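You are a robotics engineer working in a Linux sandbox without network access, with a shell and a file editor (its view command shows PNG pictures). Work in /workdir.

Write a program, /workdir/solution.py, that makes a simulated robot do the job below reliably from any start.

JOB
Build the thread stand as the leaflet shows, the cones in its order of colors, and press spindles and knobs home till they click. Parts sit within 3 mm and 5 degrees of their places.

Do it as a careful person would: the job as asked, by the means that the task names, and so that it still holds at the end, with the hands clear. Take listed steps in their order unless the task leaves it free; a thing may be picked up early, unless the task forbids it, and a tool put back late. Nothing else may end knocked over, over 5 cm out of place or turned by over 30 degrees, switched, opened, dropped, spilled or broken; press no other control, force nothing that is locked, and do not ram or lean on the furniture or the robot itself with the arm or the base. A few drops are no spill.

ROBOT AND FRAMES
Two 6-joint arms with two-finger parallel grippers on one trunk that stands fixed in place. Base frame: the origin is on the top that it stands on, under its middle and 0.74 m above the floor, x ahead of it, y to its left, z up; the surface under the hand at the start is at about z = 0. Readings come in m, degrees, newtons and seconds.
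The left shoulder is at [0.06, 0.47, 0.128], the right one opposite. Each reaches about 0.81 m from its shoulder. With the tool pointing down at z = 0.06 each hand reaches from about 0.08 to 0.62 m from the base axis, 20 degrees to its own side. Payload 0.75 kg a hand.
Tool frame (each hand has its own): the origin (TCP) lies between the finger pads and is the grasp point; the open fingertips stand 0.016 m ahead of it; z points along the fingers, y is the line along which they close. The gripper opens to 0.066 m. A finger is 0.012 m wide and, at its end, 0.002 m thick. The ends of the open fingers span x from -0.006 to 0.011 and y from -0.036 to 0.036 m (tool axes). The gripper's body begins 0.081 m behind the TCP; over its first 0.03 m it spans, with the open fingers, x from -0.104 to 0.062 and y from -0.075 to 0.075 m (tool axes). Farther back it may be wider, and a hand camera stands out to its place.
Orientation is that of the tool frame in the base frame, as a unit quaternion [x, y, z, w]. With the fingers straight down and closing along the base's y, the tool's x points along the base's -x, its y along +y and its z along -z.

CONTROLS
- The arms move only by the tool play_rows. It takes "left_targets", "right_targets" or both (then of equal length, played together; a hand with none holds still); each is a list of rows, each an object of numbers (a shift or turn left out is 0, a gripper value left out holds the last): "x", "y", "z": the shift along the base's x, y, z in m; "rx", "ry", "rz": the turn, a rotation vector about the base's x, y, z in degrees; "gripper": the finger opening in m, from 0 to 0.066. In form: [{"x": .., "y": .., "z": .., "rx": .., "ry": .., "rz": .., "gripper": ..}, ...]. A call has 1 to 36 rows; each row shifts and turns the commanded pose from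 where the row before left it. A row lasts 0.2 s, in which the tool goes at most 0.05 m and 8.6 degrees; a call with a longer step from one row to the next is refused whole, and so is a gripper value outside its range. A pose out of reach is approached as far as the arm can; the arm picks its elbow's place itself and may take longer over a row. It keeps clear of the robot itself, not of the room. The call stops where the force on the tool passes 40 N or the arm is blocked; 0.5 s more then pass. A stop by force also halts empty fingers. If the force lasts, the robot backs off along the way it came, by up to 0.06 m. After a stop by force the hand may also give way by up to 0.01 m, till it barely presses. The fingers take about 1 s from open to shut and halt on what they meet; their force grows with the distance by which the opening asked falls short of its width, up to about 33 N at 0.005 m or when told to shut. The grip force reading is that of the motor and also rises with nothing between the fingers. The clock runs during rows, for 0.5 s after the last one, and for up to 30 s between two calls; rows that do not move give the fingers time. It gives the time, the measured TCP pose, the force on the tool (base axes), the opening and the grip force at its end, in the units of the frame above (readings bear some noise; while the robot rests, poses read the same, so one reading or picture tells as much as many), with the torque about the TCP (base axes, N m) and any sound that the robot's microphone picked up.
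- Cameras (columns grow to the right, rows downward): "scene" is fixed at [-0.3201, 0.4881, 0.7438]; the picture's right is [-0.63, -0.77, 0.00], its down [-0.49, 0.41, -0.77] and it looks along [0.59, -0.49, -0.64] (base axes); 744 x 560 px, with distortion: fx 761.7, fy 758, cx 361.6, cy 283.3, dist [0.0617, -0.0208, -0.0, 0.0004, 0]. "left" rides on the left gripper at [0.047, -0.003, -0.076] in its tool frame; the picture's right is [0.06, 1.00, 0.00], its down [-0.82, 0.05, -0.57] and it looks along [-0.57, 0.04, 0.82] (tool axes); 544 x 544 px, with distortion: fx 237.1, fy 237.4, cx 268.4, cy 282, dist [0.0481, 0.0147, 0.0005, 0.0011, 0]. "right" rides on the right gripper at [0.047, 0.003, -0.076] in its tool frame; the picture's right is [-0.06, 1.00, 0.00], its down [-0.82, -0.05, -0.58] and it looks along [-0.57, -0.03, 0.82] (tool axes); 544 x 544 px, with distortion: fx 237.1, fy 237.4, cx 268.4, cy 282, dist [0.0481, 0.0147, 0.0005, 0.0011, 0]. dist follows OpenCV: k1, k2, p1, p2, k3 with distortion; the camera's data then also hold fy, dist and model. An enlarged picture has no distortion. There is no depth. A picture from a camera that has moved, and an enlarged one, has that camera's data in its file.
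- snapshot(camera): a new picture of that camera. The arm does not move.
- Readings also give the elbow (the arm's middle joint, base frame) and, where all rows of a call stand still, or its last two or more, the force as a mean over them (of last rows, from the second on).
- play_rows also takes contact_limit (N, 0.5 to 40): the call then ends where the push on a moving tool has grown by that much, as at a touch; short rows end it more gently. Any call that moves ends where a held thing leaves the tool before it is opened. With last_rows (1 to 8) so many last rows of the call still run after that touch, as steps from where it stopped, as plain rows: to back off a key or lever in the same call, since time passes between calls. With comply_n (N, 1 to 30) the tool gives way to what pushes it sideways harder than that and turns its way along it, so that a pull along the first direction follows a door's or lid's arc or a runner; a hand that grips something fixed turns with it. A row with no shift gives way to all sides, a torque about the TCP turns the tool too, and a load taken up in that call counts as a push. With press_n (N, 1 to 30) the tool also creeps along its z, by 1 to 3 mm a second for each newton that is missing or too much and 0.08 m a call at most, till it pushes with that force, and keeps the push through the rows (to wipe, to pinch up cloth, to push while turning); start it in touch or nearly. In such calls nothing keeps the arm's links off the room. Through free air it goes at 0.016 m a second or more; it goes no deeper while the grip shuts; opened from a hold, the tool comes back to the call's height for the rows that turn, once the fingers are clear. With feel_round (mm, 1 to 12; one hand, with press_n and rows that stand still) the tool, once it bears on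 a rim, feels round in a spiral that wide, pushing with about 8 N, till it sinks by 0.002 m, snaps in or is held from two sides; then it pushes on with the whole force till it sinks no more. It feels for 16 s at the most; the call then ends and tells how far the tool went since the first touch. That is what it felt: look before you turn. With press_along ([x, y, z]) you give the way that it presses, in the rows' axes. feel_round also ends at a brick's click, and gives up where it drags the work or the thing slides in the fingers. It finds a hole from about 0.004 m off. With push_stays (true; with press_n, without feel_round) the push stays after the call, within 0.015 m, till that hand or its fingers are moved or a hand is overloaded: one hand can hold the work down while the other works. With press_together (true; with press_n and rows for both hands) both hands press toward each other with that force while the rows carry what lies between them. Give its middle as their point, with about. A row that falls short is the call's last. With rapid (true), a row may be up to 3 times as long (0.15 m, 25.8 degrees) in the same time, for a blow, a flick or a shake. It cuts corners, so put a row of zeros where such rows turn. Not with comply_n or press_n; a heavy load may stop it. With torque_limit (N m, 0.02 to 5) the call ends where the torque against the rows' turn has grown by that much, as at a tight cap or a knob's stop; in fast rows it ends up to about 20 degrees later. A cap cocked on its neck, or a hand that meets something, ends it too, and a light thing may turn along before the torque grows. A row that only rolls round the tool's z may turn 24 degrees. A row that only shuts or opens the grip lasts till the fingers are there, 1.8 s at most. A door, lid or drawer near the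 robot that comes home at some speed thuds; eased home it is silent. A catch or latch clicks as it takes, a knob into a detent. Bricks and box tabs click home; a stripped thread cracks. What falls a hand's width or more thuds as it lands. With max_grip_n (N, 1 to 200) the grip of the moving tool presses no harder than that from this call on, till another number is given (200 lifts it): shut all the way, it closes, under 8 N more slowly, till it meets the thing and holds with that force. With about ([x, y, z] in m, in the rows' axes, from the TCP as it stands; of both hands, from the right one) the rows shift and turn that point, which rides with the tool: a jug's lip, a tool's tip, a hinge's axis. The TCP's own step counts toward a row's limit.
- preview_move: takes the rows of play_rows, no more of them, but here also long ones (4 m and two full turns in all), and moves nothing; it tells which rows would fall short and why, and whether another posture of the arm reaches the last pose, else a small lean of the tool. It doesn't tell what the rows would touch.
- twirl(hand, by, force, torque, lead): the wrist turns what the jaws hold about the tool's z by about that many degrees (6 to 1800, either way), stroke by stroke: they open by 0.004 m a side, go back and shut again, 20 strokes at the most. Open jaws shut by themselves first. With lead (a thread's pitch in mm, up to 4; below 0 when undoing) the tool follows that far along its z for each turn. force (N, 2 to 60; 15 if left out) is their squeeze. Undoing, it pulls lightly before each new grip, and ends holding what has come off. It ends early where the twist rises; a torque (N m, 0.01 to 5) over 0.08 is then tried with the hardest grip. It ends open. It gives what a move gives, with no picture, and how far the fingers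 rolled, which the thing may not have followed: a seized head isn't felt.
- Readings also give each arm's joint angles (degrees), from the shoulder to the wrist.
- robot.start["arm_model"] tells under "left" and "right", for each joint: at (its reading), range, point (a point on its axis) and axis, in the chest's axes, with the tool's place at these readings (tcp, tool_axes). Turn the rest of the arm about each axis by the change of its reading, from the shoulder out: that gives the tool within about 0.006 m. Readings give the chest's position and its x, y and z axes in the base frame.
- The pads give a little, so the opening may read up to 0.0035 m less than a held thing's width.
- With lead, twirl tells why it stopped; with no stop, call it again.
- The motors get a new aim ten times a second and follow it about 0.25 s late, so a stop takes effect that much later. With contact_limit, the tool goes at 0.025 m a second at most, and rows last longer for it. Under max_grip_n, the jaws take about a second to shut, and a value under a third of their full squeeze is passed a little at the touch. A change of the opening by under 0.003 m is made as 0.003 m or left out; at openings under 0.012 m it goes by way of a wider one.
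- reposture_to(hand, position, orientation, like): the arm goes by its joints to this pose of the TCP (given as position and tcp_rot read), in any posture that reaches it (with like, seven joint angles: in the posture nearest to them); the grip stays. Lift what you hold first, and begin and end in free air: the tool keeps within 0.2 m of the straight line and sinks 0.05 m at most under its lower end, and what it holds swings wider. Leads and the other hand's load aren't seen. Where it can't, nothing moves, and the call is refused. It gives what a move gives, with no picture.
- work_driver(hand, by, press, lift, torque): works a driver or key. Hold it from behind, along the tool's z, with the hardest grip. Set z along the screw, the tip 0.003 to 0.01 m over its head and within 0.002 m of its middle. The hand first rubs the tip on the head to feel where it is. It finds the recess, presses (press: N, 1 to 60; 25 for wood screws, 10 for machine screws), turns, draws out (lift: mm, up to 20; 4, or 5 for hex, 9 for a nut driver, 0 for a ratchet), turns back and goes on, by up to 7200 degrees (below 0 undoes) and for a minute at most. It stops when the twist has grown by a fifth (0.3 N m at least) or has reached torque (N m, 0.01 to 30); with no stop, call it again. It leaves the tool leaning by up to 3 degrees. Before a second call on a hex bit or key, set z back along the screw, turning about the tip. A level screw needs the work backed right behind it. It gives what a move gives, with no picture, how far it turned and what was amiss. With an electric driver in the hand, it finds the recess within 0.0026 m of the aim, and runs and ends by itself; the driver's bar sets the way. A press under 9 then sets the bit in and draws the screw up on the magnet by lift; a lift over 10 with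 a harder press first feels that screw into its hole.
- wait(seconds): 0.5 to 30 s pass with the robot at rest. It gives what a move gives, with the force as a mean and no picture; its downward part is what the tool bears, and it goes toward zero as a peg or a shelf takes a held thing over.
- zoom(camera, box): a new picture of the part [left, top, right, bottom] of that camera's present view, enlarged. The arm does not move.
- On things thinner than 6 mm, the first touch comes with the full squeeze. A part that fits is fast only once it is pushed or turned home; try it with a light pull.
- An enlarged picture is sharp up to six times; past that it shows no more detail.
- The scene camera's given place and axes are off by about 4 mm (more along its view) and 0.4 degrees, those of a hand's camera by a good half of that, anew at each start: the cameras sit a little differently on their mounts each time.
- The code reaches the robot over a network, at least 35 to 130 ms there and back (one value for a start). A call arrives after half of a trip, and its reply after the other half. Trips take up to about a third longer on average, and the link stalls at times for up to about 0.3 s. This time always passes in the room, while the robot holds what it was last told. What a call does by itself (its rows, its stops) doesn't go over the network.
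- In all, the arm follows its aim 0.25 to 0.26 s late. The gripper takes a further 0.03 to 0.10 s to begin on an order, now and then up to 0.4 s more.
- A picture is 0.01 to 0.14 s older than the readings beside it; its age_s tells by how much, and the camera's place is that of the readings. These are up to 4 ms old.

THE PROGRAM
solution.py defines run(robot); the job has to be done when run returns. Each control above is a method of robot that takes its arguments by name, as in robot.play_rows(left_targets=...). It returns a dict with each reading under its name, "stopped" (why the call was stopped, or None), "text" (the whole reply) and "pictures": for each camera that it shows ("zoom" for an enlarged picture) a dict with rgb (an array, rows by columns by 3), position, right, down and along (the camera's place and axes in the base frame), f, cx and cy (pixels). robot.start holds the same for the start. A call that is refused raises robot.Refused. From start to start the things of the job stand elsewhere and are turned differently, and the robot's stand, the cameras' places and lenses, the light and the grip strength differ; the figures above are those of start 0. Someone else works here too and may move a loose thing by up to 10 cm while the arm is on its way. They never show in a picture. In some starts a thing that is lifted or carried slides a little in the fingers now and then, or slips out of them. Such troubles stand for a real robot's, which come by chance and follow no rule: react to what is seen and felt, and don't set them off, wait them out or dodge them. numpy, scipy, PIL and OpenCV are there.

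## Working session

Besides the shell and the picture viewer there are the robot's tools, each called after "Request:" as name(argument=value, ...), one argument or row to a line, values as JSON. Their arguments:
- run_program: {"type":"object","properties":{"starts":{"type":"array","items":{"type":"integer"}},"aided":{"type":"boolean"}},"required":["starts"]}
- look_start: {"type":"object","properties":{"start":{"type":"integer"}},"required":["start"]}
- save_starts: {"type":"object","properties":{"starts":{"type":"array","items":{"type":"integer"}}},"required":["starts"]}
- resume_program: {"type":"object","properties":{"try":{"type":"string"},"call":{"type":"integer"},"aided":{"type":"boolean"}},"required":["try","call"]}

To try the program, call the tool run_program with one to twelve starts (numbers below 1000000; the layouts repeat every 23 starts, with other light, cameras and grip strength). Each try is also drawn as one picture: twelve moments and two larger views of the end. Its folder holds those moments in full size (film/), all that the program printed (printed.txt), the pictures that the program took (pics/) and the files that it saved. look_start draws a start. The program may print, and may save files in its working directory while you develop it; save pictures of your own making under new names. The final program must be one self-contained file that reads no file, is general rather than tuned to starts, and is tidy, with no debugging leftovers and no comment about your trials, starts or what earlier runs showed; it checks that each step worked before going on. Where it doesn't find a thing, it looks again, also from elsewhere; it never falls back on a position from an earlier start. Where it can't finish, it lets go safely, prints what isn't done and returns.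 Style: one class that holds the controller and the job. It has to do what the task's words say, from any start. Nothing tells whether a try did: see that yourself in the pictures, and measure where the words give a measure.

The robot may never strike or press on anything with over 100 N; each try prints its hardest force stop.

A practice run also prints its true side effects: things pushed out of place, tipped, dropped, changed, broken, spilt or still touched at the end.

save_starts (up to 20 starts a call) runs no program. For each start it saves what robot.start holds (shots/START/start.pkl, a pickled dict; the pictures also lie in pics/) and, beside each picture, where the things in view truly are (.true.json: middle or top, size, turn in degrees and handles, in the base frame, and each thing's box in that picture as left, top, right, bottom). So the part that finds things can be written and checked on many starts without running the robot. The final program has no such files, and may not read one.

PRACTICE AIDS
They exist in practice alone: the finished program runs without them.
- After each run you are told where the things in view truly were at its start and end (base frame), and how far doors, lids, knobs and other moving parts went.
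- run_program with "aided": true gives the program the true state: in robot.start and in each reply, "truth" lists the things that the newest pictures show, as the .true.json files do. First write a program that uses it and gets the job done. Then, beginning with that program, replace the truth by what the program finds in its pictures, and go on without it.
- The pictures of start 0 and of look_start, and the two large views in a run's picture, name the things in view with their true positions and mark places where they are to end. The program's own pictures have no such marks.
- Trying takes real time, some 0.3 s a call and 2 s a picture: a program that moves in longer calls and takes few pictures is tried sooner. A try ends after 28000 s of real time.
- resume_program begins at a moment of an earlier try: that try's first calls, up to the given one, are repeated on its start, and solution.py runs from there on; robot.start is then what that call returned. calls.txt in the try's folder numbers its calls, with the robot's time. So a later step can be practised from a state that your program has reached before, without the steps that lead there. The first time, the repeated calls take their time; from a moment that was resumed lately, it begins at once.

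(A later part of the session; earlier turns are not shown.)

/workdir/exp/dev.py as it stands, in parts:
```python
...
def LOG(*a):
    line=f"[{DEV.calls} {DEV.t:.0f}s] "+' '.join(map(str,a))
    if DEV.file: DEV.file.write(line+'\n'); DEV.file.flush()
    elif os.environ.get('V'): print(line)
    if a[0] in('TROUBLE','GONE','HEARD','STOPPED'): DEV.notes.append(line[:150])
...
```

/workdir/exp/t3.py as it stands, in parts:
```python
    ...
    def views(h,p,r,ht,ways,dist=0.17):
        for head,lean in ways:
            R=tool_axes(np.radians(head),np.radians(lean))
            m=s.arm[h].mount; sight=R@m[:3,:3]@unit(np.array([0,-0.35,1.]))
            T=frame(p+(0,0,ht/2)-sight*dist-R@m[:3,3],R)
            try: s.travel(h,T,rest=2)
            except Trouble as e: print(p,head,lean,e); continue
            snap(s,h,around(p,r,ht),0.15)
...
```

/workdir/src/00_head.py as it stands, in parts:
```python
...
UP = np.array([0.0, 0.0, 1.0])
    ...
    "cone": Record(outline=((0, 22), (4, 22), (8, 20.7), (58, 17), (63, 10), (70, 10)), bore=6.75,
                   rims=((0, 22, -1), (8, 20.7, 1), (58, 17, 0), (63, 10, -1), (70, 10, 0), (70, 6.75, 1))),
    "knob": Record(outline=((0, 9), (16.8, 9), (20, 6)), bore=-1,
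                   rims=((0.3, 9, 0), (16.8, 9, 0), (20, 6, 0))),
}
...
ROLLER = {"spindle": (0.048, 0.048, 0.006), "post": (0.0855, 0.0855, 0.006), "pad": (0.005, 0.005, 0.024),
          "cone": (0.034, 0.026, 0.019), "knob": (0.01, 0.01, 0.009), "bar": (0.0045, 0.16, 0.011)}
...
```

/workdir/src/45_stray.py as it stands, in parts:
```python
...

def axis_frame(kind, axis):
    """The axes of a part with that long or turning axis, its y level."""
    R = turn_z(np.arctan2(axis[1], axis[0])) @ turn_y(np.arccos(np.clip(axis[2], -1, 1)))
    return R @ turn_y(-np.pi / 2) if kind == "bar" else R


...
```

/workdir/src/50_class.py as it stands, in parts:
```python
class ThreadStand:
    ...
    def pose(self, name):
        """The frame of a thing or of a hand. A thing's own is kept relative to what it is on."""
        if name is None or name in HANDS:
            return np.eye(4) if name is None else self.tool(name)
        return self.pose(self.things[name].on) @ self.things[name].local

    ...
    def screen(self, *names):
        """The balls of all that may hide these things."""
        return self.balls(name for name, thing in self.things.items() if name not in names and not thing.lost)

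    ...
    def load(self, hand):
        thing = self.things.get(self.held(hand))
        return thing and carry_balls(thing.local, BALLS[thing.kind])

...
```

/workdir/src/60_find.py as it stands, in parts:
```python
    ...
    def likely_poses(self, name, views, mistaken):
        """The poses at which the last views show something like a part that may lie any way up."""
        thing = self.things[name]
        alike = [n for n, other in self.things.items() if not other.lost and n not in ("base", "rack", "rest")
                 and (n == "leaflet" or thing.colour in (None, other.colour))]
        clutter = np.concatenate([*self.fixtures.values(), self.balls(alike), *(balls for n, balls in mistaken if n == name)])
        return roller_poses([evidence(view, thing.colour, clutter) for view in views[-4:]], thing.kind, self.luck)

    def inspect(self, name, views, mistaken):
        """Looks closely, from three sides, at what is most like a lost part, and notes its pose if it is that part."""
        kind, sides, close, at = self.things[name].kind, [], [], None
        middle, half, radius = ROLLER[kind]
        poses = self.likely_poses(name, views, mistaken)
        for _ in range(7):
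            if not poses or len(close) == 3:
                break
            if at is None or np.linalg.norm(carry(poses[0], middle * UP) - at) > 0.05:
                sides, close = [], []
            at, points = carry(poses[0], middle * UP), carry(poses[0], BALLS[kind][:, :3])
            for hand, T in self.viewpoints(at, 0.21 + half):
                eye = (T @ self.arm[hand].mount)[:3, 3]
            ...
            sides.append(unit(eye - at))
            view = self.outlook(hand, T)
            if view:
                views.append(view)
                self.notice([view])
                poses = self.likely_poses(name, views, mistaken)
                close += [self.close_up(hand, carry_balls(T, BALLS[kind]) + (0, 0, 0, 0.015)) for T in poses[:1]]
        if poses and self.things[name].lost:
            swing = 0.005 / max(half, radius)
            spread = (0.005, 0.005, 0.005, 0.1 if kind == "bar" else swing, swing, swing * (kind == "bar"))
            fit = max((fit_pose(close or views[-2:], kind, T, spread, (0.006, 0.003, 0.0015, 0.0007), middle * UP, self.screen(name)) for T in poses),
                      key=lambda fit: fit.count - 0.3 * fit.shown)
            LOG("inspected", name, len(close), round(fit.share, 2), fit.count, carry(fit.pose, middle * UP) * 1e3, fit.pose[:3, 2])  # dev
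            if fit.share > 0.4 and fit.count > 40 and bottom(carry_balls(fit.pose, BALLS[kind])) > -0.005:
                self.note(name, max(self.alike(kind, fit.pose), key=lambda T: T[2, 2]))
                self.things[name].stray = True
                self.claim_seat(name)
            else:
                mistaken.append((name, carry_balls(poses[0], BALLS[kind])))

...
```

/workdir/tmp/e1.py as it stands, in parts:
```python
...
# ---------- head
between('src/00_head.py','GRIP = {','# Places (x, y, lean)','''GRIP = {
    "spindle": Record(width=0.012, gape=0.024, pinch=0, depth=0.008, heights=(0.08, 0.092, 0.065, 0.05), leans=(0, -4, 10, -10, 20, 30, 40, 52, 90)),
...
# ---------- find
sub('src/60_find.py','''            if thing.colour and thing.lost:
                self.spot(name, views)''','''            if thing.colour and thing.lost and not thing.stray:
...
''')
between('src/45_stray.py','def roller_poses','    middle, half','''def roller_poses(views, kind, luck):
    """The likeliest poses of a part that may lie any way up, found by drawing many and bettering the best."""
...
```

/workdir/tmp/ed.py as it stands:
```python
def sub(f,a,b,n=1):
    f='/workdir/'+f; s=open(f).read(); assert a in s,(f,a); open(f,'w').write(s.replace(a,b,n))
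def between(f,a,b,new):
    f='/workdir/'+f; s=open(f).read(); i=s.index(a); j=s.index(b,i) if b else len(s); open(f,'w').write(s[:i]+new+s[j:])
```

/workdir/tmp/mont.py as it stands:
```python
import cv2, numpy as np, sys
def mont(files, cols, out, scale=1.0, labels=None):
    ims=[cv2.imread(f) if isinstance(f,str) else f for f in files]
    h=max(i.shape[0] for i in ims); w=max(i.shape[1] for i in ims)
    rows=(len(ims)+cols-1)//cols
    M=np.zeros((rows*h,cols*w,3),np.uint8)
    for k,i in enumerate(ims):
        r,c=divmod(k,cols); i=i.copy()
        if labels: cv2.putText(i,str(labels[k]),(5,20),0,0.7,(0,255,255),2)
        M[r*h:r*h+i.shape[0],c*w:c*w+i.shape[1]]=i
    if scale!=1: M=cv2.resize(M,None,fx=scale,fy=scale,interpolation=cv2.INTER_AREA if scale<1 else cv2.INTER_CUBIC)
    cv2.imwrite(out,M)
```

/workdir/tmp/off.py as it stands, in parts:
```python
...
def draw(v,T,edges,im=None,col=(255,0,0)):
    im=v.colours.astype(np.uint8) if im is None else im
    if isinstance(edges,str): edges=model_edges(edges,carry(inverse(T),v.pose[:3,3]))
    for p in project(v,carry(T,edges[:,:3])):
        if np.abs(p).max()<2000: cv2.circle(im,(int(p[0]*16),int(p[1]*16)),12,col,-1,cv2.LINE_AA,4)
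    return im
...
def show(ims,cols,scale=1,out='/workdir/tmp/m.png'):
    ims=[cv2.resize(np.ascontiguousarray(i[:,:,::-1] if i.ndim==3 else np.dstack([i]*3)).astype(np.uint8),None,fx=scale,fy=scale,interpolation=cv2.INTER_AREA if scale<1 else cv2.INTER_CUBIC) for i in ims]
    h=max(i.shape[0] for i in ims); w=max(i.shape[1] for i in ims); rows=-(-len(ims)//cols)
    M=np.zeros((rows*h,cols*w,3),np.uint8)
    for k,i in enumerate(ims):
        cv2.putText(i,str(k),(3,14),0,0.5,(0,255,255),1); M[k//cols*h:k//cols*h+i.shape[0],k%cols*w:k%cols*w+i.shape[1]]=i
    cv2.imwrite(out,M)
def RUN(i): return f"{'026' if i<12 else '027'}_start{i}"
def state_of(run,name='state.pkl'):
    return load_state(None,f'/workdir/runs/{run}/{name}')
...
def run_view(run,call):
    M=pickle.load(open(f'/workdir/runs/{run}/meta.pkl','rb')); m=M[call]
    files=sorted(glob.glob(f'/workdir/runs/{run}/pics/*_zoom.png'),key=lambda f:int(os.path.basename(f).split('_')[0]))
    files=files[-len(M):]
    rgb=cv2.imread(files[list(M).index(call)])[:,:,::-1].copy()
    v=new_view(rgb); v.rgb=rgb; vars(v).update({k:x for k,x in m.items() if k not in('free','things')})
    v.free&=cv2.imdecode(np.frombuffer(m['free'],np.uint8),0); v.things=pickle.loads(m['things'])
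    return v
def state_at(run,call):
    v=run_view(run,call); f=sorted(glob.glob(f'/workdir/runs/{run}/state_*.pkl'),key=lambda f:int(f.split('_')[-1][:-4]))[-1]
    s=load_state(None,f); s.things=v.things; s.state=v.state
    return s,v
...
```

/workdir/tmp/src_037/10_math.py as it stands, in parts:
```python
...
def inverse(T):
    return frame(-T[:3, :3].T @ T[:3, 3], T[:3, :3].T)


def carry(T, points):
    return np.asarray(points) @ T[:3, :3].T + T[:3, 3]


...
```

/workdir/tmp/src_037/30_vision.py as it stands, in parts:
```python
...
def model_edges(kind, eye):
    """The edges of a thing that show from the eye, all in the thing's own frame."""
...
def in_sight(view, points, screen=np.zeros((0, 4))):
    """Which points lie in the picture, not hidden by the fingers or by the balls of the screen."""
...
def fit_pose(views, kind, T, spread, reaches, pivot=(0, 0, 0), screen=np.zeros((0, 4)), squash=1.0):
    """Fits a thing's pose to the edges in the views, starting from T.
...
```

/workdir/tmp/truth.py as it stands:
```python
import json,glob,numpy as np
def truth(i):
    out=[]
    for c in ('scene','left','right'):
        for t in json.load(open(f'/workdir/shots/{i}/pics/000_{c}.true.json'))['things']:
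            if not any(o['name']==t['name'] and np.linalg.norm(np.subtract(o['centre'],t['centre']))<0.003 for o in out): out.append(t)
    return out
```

```bash
cd /workdir && cat > tmp/ov2.py <<'EOF'
exec(open('/workdir/tmp/off.py').read())
# overlay with the map as it was at a later call: RUN mapcall calls...
run=sys.argv[1]; ims=[]
M=pickle.load(open(f'/workdir/runs/{run}/meta.pkl','rb'))
for a in sys.argv[2:]:
    c,_,later=a.partition(':'); s,v=state_at(run,int(c)); im=v.rgb.copy()
    if later:
        s.things=pickle.loads(M[int(later)]['things']) if int(later) in M else state_of(run,f'state_{later}.pkl').things
        for n,t in s.things.items():
            if t.local is not None and n!='rest' and not t.lost and t.stray:
                T=s.pose(n); e=model_edges(t.kind,carry(inverse(T),v.pose[:3,3])); e=e[in_sight(v,carry(T,e[:,:3]),s.screen(n))]
                if len(e): draw(v,T,e,im)
    ims.append(im)
n=len(ims); show(ims,min(n,3) if n!=4 else 2,1 if n<=6 else 0.75)
EOF
python3 tmp/ov2.py 040_start24 377:379 387:390 404:406 398:406 591:591 588:591
```

```text
(no output)
```

View /workdir/tmp/m.png

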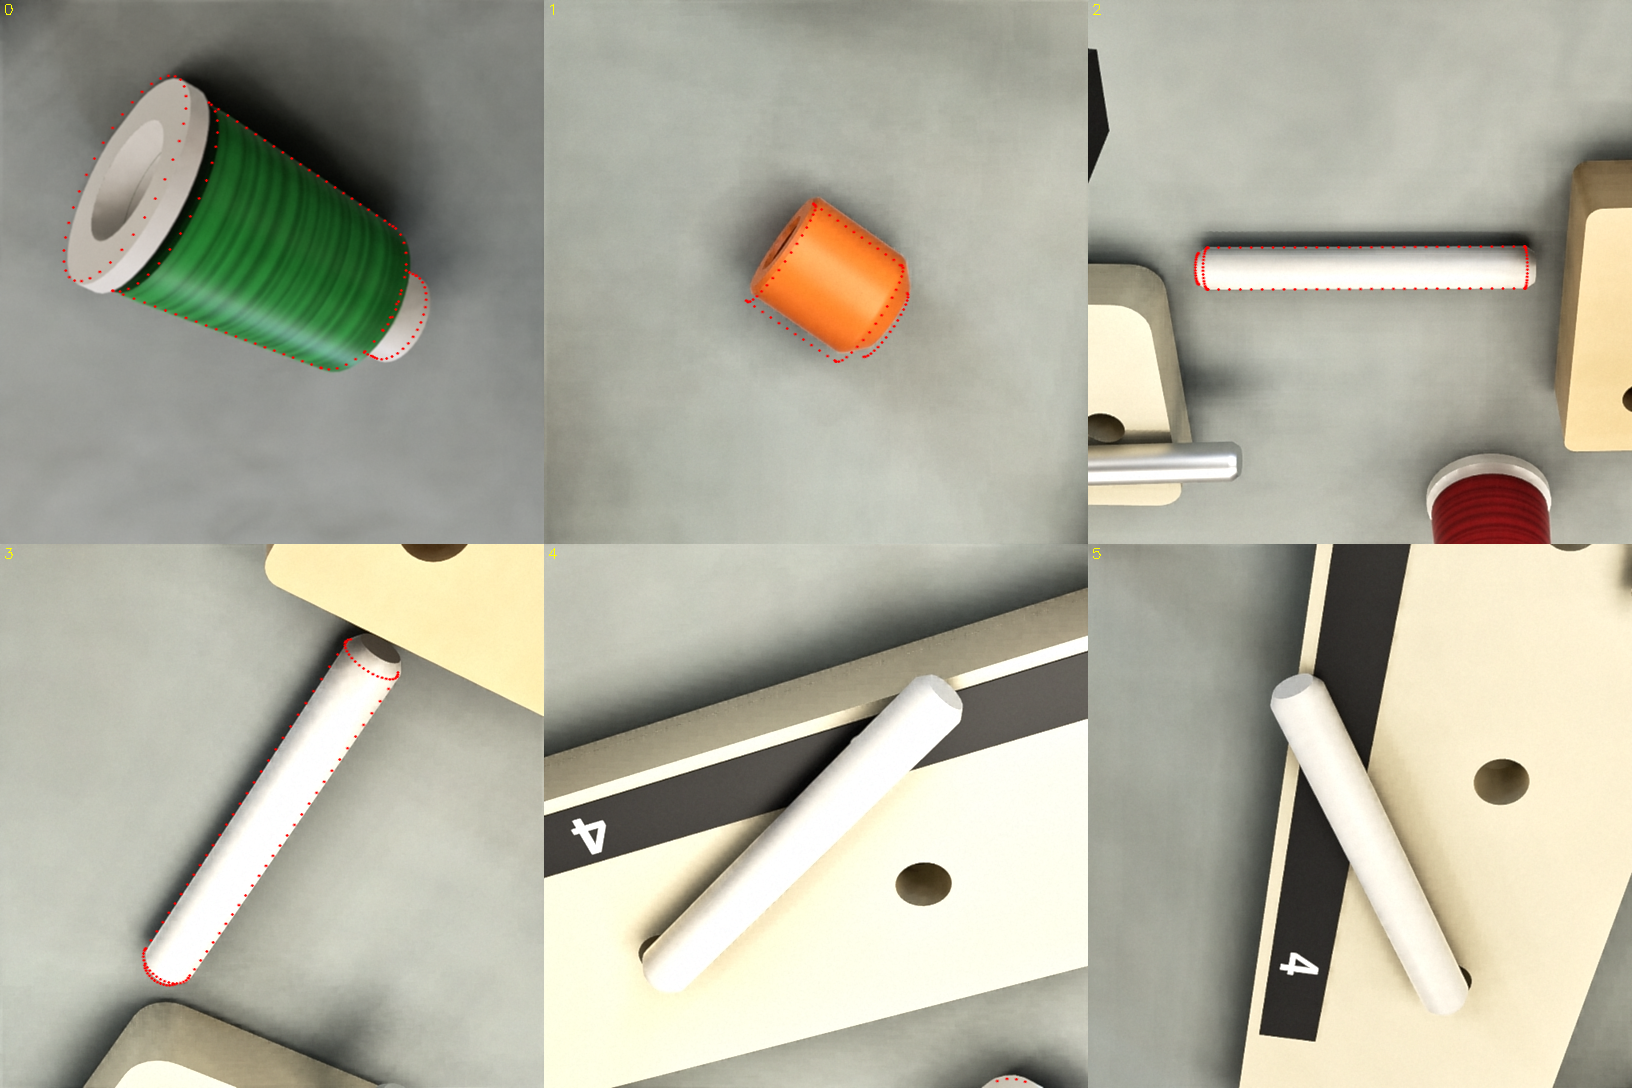

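```bash
cd /workdir && python3 - <<'EOF'
exec(open('tmp/off.py').read())
ims=[]
for c,box in ((591,(250,100,450,300)),(588,(150,110,350,310)),(384 if 0 else 383,(170,170,370,370)),(380,(170,170,370,370)),(374 if 0 else 373,(0,0,544,544)),(369,(0,0,544,544))):
    v=run_view('040_start24',c); ims.append(cv2.resize(v.rgb[box[1]:box[3],box[0]:box[2]],(500,500),interpolation=cv2.INTER_CUBIC))
show(ims,3)
EOF
```

```text
(no output)
```

View /workdir/tmp/m.png

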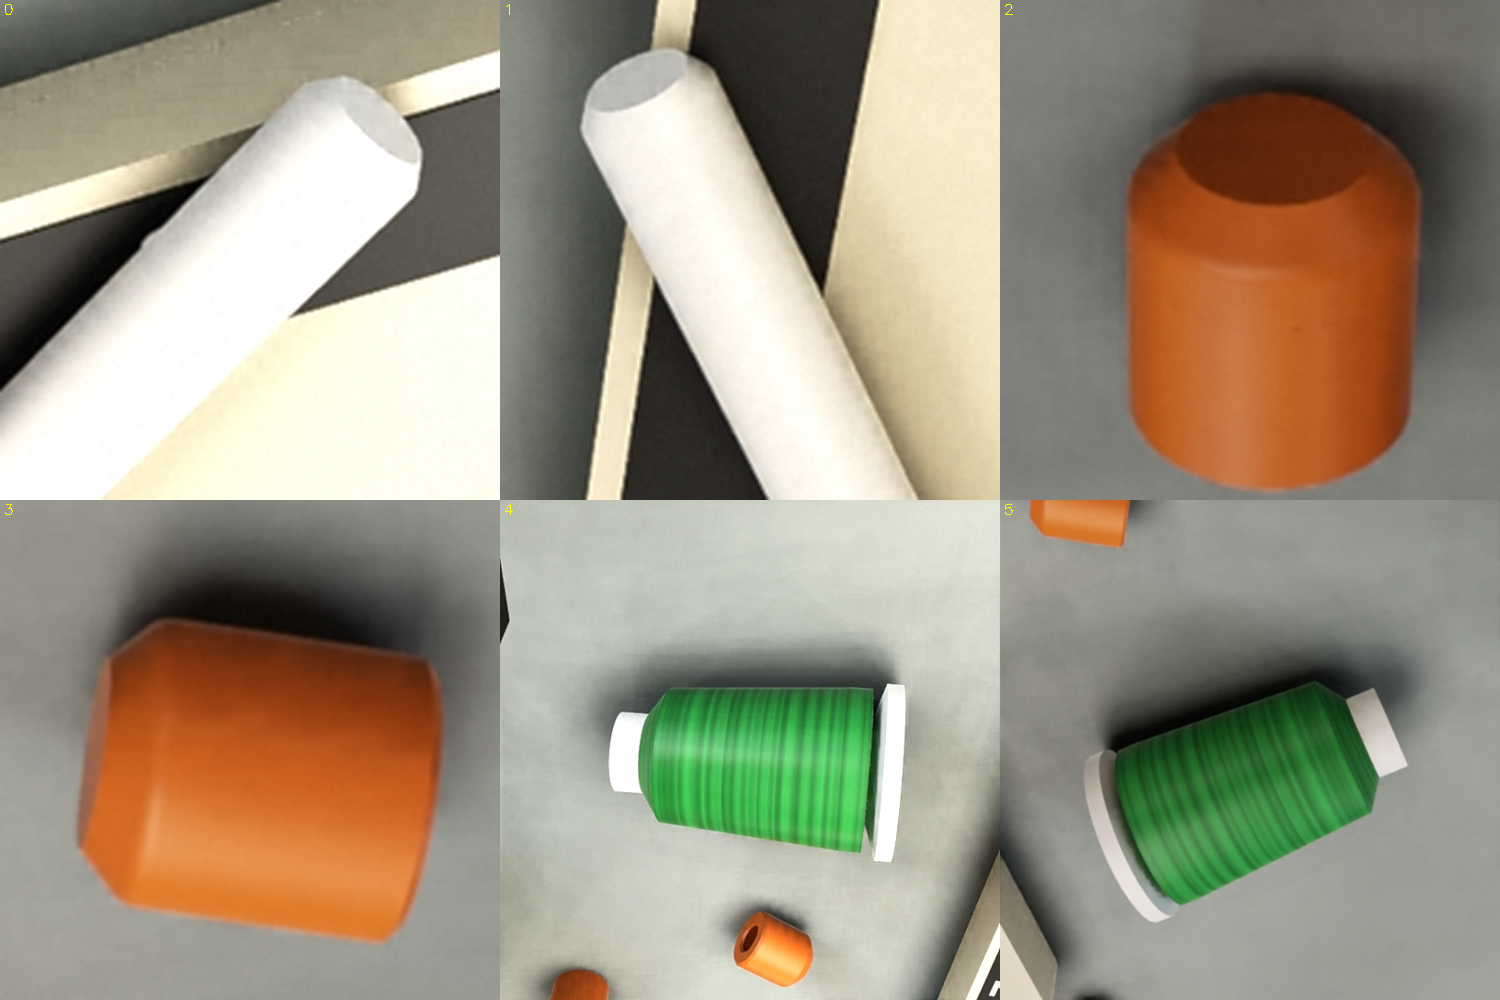

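```bash
cd /workdir && python3 - <<'EOF'
import sys; sys.path.insert(0,'tmp')
from ed import *
sub('src/00_head.py','rims=((0, 22, -1), (8, 20.7, 1),','rims=((0, 12.7, 0), (0, 22, -1), (8, 20.7, 1),')
sub('src/00_head.py','rims=((0.3, 9, 0), (16.8, 9, 0), (20, 6, 0))','rims=((0, 4.3, 1), (0.3, 9, 0), (16.8, 9, 0), (20, 6, 0))')
sub('src/45_stray.py','''def axis_frame(''','''def best_roller(views, kind, poses, screen):
    """The best fit of a part to the views from any of the poses; it is judged view by view, as they differ a little."""
    middle, half, radius = ROLLER[kind]
    swing = 0.005 / max(half, radius)
    spread = np.array([0.005, 0.005, 0.005, 0.1 if kind == "bar" else swing, swing, swing * (kind == "bar")])
    fits = [fit_pose(views, kind, T, spread, (0.008, 0.004, 0.002), middle * UP, screen) for T in poses]
    fits = sorted(fits, key=lambda fit: -fit.share * (fit.count > 40))[:6]
    for fit in fits:
        singles = [fit_pose([view], kind, fit.pose, spread * (0.3, 0.3, 0.3, 0.1, 0.1, 0.1), (0.003, 0.0015, 0.0007, 0.0005), middle * UP, screen) for view in views]
        fit.count = sum(single.count for single in singles)
        fit.share = fit.count / (sum(single.shown for single in singles) + 20)
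        LOG("    fit", kind, round(fit.share, 2), [(round(s.share, 2), s.count) for s in singles], carry(fit.pose, middle * UP) * 1e3, fit.pose[:3, 2]) if VERBOSE else 0  # dev
    return max(fits, key=lambda fit: fit.share)


def axis_frame(''')
between('src/60_find.py','''            swing = 0.005 / max(half, radius)''','''            LOG("inspected"''','''            fit = best_roller(close or views[-2:], kind, poses, self.screen(name))
''')
sub('src/60_find.py','fit.share > 0.4 and fit.count > 40 and bottom','fit.share > 0.55 and bottom')
sub('src/60_find.py','middle, half, radius = ROLLER[kind]\n        poses','middle, half, _ = ROLLER[kind]\n        poses')
EOF
cat > tmp/st2.py <<'EOF'
exec(open('/workdir/tmp/off.py').read())
import time
VERBOSE=True; os.environ['V']='1'
run=sys.argv[1]; M=list(pickle.load(open(f'/workdir/runs/{run}/meta.pkl','rb')))
ims=[]
for a in sys.argv[2:]:
    name,c=a.split('@'); c=int(c); k=M.index(c)
    s,v=state_at(run,c); s.luck=np.random.default_rng(0)
    close=[run_view(run,M[k-j]) for j in (4,2,0)]; wide=[run_view(run,M[k-j]) for j in (5,3,1)]
    t=time.time(); print('==',name,c)
    poses=s.likely_poses(name,wide,[]); kind=s.things[name].kind
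    if not poses: continue
    fit=best_roller(close,kind,poses,s.screen(name)); print(len(poses),'%.1fs'%(time.time()-t))
    for v in close: ims.append(draw(v,fit.pose,kind))
show(ims,6,0.5)
EOF
python3 tmp/st2.py 040_start24 "green cone@377" "knob 2@387" "spindle 1@404" "spindle 3@425" "post 1@453" "post 2@465" "spindle 4@591" "blue cone@505" | cut -c1-150
```

```text
== green cone 377
[0 0s]   likely cone 0.7 [143.1   71.07  18.55] [-0.98 -0.19 -0.02]
[0 0s]     fit cone 0.71 [(0.82, 125), (0.67, 99), (0.72, 132)] [141.57  71.41  17.79] [-0.98 -0.2  -0.09]
[0 0s]     fit cone 0.71 [(0.82, 125), (0.68, 100), (0.72, 132)] [141.59  71.41  17.79] [-0.98 -0.2  -0.09]
[0 0s]     fit cone 0.71 [(0.82, 125), (0.67, 99), (0.72, 132)] [141.61  71.42  17.78] [-0.98 -0.2  -0.09]
[0 0s]     fit cone 0.71 [(0.82, 126), (0.67, 99), (0.72, 131)] [141.7   71.46  17.72] [-0.98 -0.2  -0.08]
[0 0s]     fit cone 0.36 [(0.32, 49), (0.38, 55), (0.41, 71)] [137.18  70.75  17.12] [-0.98 -0.19 -0.11]
[0 0s]     fit cone 0.3 [(0.29, 44), (0.31, 45), (0.34, 59)] [136.08  70.48  17.05] [-0.97 -0.19 -0.11]
16 1.7s
== knob 2 387
[0 0s]   likely knob 0.85 [161.68  -3.91   8.67] [ 0.96 -0.27  0.06]
[0 0s]     fit knob 0.63 [(0.67, 67), (0.79, 84), (0.58, 68)] [162.25  -4.83   8.9 ] [ 0.91 -0.4   0.02]
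[0 0s]     fit knob 0.63 [(0.65, 65), (0.8, 85), (0.56, 65)] [162.24  -4.88   8.92] [ 0.92 -0.4   0.02]
[0 0s]     fit knob 0.39 [(0.37, 42), (0.43, 53), (0.45, 37)] [162.03  -5.    10.01] [-0.92  0.39 -0.07]
[0 0s]     fit knob 0.2 [(0.1, 11), (0.33, 32), (0.23, 19)] [160.9   -3.42  11.91] [-0.42 -0.89  0.17]
[0 0s]     fit knob 0.39 [(0.37, 43), (0.42, 53), (0.46, 46)] [161.64  -4.89   9.97] [-0.92  0.38 -0.03]
[0 0s]     fit knob 0.27 [(0.17, 18), (0.36, 37), (0.32, 36)] [162.17  -3.5   10.25] [-0.38  0.41  0.83]
10 1.0s
== spindle 1 404
[0 0s]   likely spindle 0.87 [210.64 204.33   9.17] [ 0.09 -1.    0.02]
[0 0s]     fit spindle 0.75 [(0.8, 94), (0.82, 96), (0.75, 89)] [210.19 206.07   6.16] [ 0.07 -1.    0.  ]
[0 0s]     fit spindle 0.65 [(0.71, 56), (0.73, 56), (0.69, 54)] [209.19 221.29   6.15] [-0.07  1.   -0.  ]
[0 0s]     fit spindle 0.65 [(0.76, 105), (0.55, 76), (0.75, 90)] [210.17 206.49   6.14] [-0.07  1.   -0.01]
[0 0s]     fit spindle 0.5 [(0.55, 59), (0.52, 58), (0.52, 60)] [209.34 218.96   6.2 ] [ 0.07 -1.    0.  ]
[0 0s]     fit spindle 0.49 [(0.48, 56), (0.55, 64), (0.52, 61)] [211.09 192.71   6.13] [ 0.07 -1.   -0.  ]
[0 0s]     fit spindle 0.44 [(0.48, 50), (0.53, 49), (0.4, 44)] [212.01 178.02   6.08] [ 0.06 -1.   -0.01]
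32 1.0s
== spindle 3 425
[0 0s]   likely spindle 0.87 [422.24  91.95   5.61] [-0.05  1.    0.01]
[0 0s]     fit spindle 0.58 [(0.54, 74), (0.68, 94), (0.66, 42)] [423.03  92.5    3.85] [-0.08  1.   -0.02]
[0 0s]     fit spindle 0.58 [(0.56, 76), (0.66, 92), (0.66, 42)] [423.14  92.68   3.63] [-0.09  1.   -0.  ]
[0 0s]     fit spindle 0.42 [(0.52, 26), (0.52, 26), (0.41, 31)] [473.54  77.45   3.67] [-0.07  1.    0.01]
[0 0s]     fit spindle 0.56 [(0.6, 53), (0.71, 59), (0.48, 36)] [428.35  48.02  -0.04] [ 0.1  -0.99 -0.02]
[0 0s]     fit spindle 0.39 [(0.53, 29), (0.49, 26), (0.32, 29)] [472.99  81.99   3.92] [ 0.06 -1.    0.  ]
[0 0s]     fit spindle 0.38 [(0.45, 25), (0.4, 25), (0.4, 34)] [475.    49.74   4.02] [ 0.08 -1.   -0.01]
32 1.2s
== post 1 453
[0 0s]   likely post 0.74 [278.27  95.27  22.42] [-0.18  0.97  0.17]
[0 0s]     fit post 0.35 [(0.18, 12), (0.77, 34), (0.0, 0)] [278.89  92.89  21.28] [ 0.18 -0.97 -0.19]
[0 0s]     fit post 0.52 [(0.66, 70), (0.48, 64), (0.0, 0)] [278.83 102.71  18.96] [-0.07  0.99 -0.1 ]
[0 0s]     fit post 0.66 [(0.64, 94), (0.76, 127), (0.0, 0)] [279.12  86.69  22.08] [ 0.11 -0.99 -0.03]
[0 0s]     fit post 0.32 [(0.24, 29), (0.42, 68), (0.0, 0)] [277.73 103.99  21.  ] [ 0.06 -0.99  0.09]
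[0 0s]     fit post 0.43 [(0.43, 80), (0.49, 75), (0.0, 0)] [280.48  80.95  20.59] [-0.1   0.99 -0.01]
[0 0s]     fit post 0.43 [(0.42, 52), (0.53, 49), (0.0, 0)] [297.98  61.77  16.29] [-0.05  1.    0.03]
32 1.3s
== post 2 465
[0 0s]   likely post 0.8 [222.12  37.61  19.4 ] [ 0.05 -1.    0.  ]
[0 0s]     fit post 0.7 [(0.85, 17), (0.83, 43), (0.82, 28)] [231.89 -90.43   1.02] [ 0.04 -1.    0.01]
[0 0s]     fit post 0.67 [(0.88, 23), (0.7, 45), (0.81, 34)] [230.52 -62.27   1.24] [ 0.04 -1.    0.01]
[0 0s]     fit post 0.68 [(0.93, 25), (0.68, 43), (0.87, 34)] [230.97 -67.44   0.7 ] [ 0.05 -1.   -0.01]
[0 0s]     fit post 0.67 [(0.8, 24), (0.7, 44), (0.86, 36)] [230.23 -54.24   1.05] [ 0.04 -1.    0.01]
[0 0s]     fit post 0.67 [(0.88, 22), (0.68, 46), (0.85, 34)] [229.01 -62.97   5.87] [ 0.02 -1.    0.09]
[0 0s]     fit post 0.65 [(0.87, 20), (0.65, 43), (0.83, 34)] [228.86 -65.48   6.63] [ 0.05 -1.   -0.01]
32 1.5s
== spindle 4 591
[0 0s]   likely spindle 0.81 [ 226.37 -100.07   18.52] [-0.07  1.    0.06]
[0 0s]     fit spindle 0.67 [(0.53, 62), (0.79, 110), (0.76, 105)] [247.59 -74.2   27.53] [-0.55  0.83 -0.  ]
[0 0s]     fit spindle 0.67 [(0.53, 62), (0.79, 110), (0.76, 105)] [247.59 -74.2   27.53] [-0.55  0.83 -0.  ]
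[0 0s]     fit spindle 0.67 [(0.64, 87), (0.73, 85), (0.75, 87)] [247.85 -74.67  27.25] [ 0.55 -0.84 -0.01]
[0 0s]     fit spindle 0.66 [(0.64, 87), (0.72, 84), (0.75, 87)] [247.91 -74.74  27.26] [ 0.55 -0.84 -0.01]
[0 0s]     fit spindle 0.66 [(0.81, 25), (0.84, 36), (0.7, 21)] [ 231.12 -109.67    7.83] [ 0.04 -1.    0.01]
[0 0s]     fit spindle 0.48 [(0.42, 57), (0.56, 65), (0.55, 64)] [243.93 -68.66  27.52] [ 0.55 -0.83 -0.  ]
32 1.5s
== blue cone 505
[0 0s]   likely cone 0.68 [392.37 -39.57  19.25] [ 0.83  0.56 -0.05]
[0 0s]     fit cone 0.66 [(0.71, 105), (0.64, 104), (0.71, 120)] [392.97 -39.29  18.81] [ 0.83  0.55 -0.08]
[0 0s]     fit cone 0.66 [(0.72, 106), (0.63, 103), (0.71, 119)] [392.94 -39.29  18.83] [ 0.83  0.55 -0.08]
[0 0s]     fit cone 0.66 [(0.71, 105), (0.64, 104), (0.71, 119)] [392.98 -39.27  18.8 ] [ 0.83  0.55 -0.08]
[0 0s]     fit cone 0.66 [(0.71, 105), (0.63, 103), (0.71, 119)] [392.98 -39.29  18.81] [ 0.83  0.55 -0.08]
[0 0s]     fit cone 0.23 [(0.3, 57), (0.13, 21), (0.27, 42)] [392.5  -38.26  20.64] [ 0.86  0.42 -0.28]
[0 0s]     fit cone 0.27 [(0.44, 65), (0.2, 33), (0.24, 42)] [389.59 -41.67  18.49] [ 0.82  0.57 -0.05]
16 1.7s
```

View /workdir/tmp/m.png

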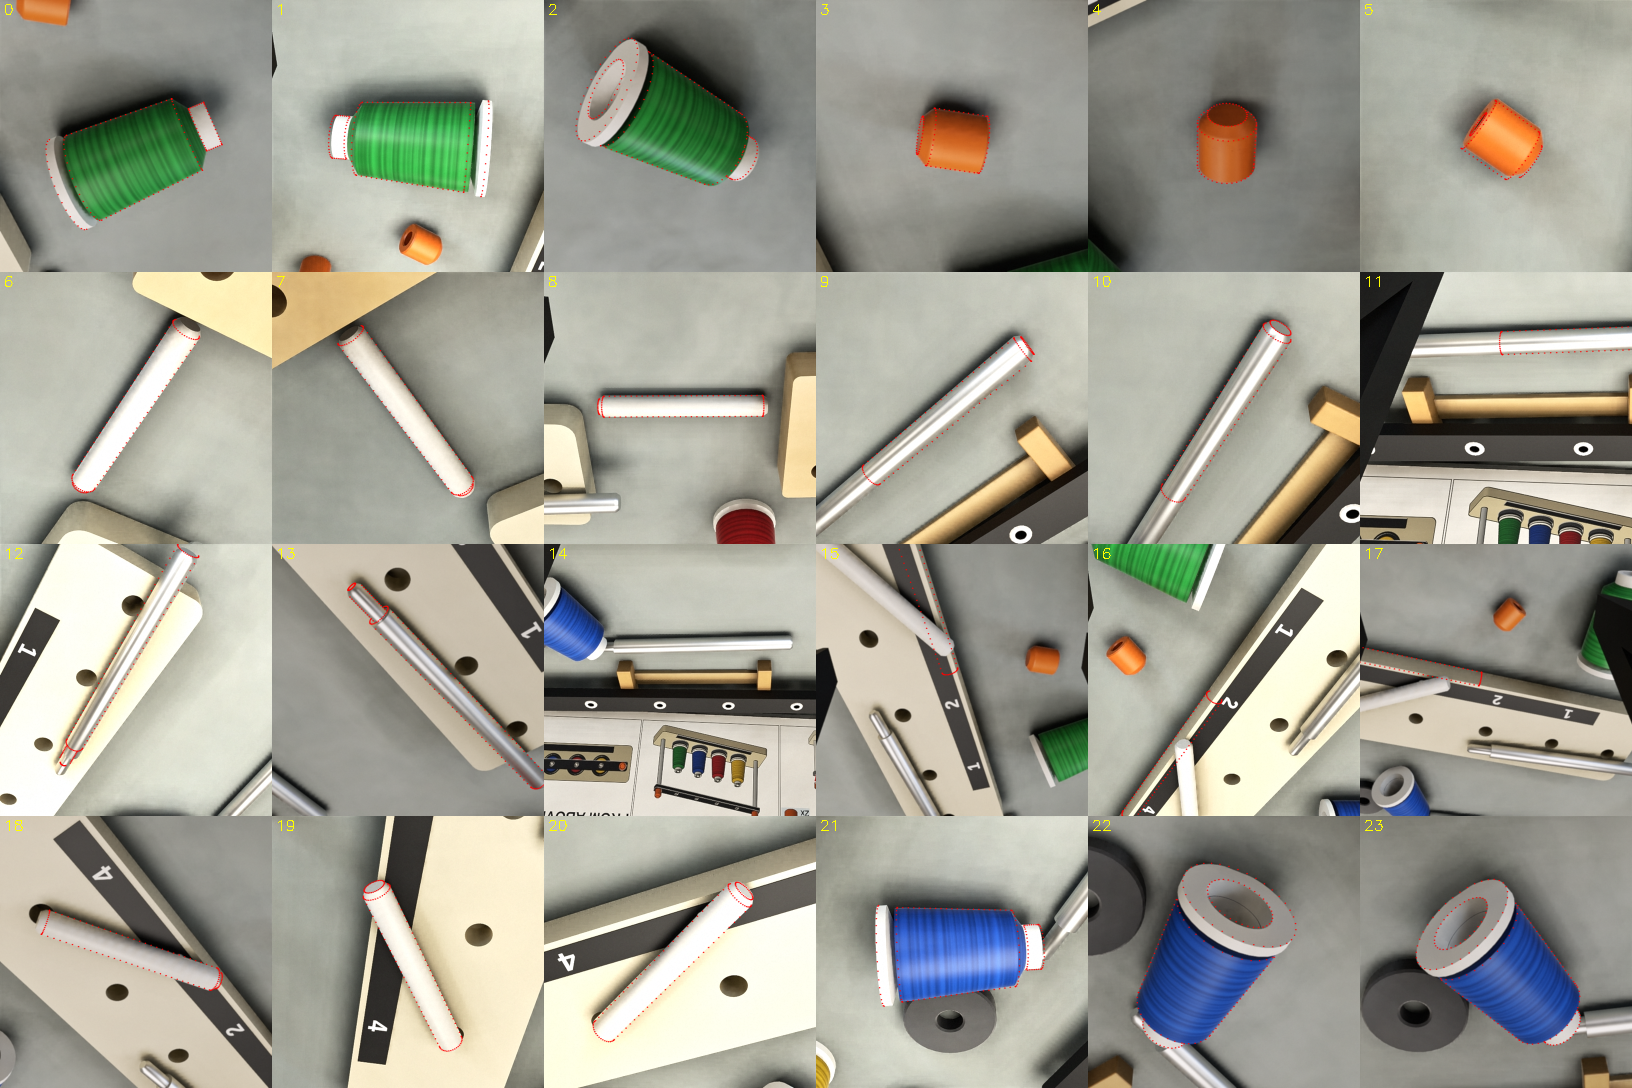

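```bash
cd /workdir && python3 tmp/ov2.py 040_start24 529:529 541:541 558:561 356 395 470
```

```text
(no output)
```

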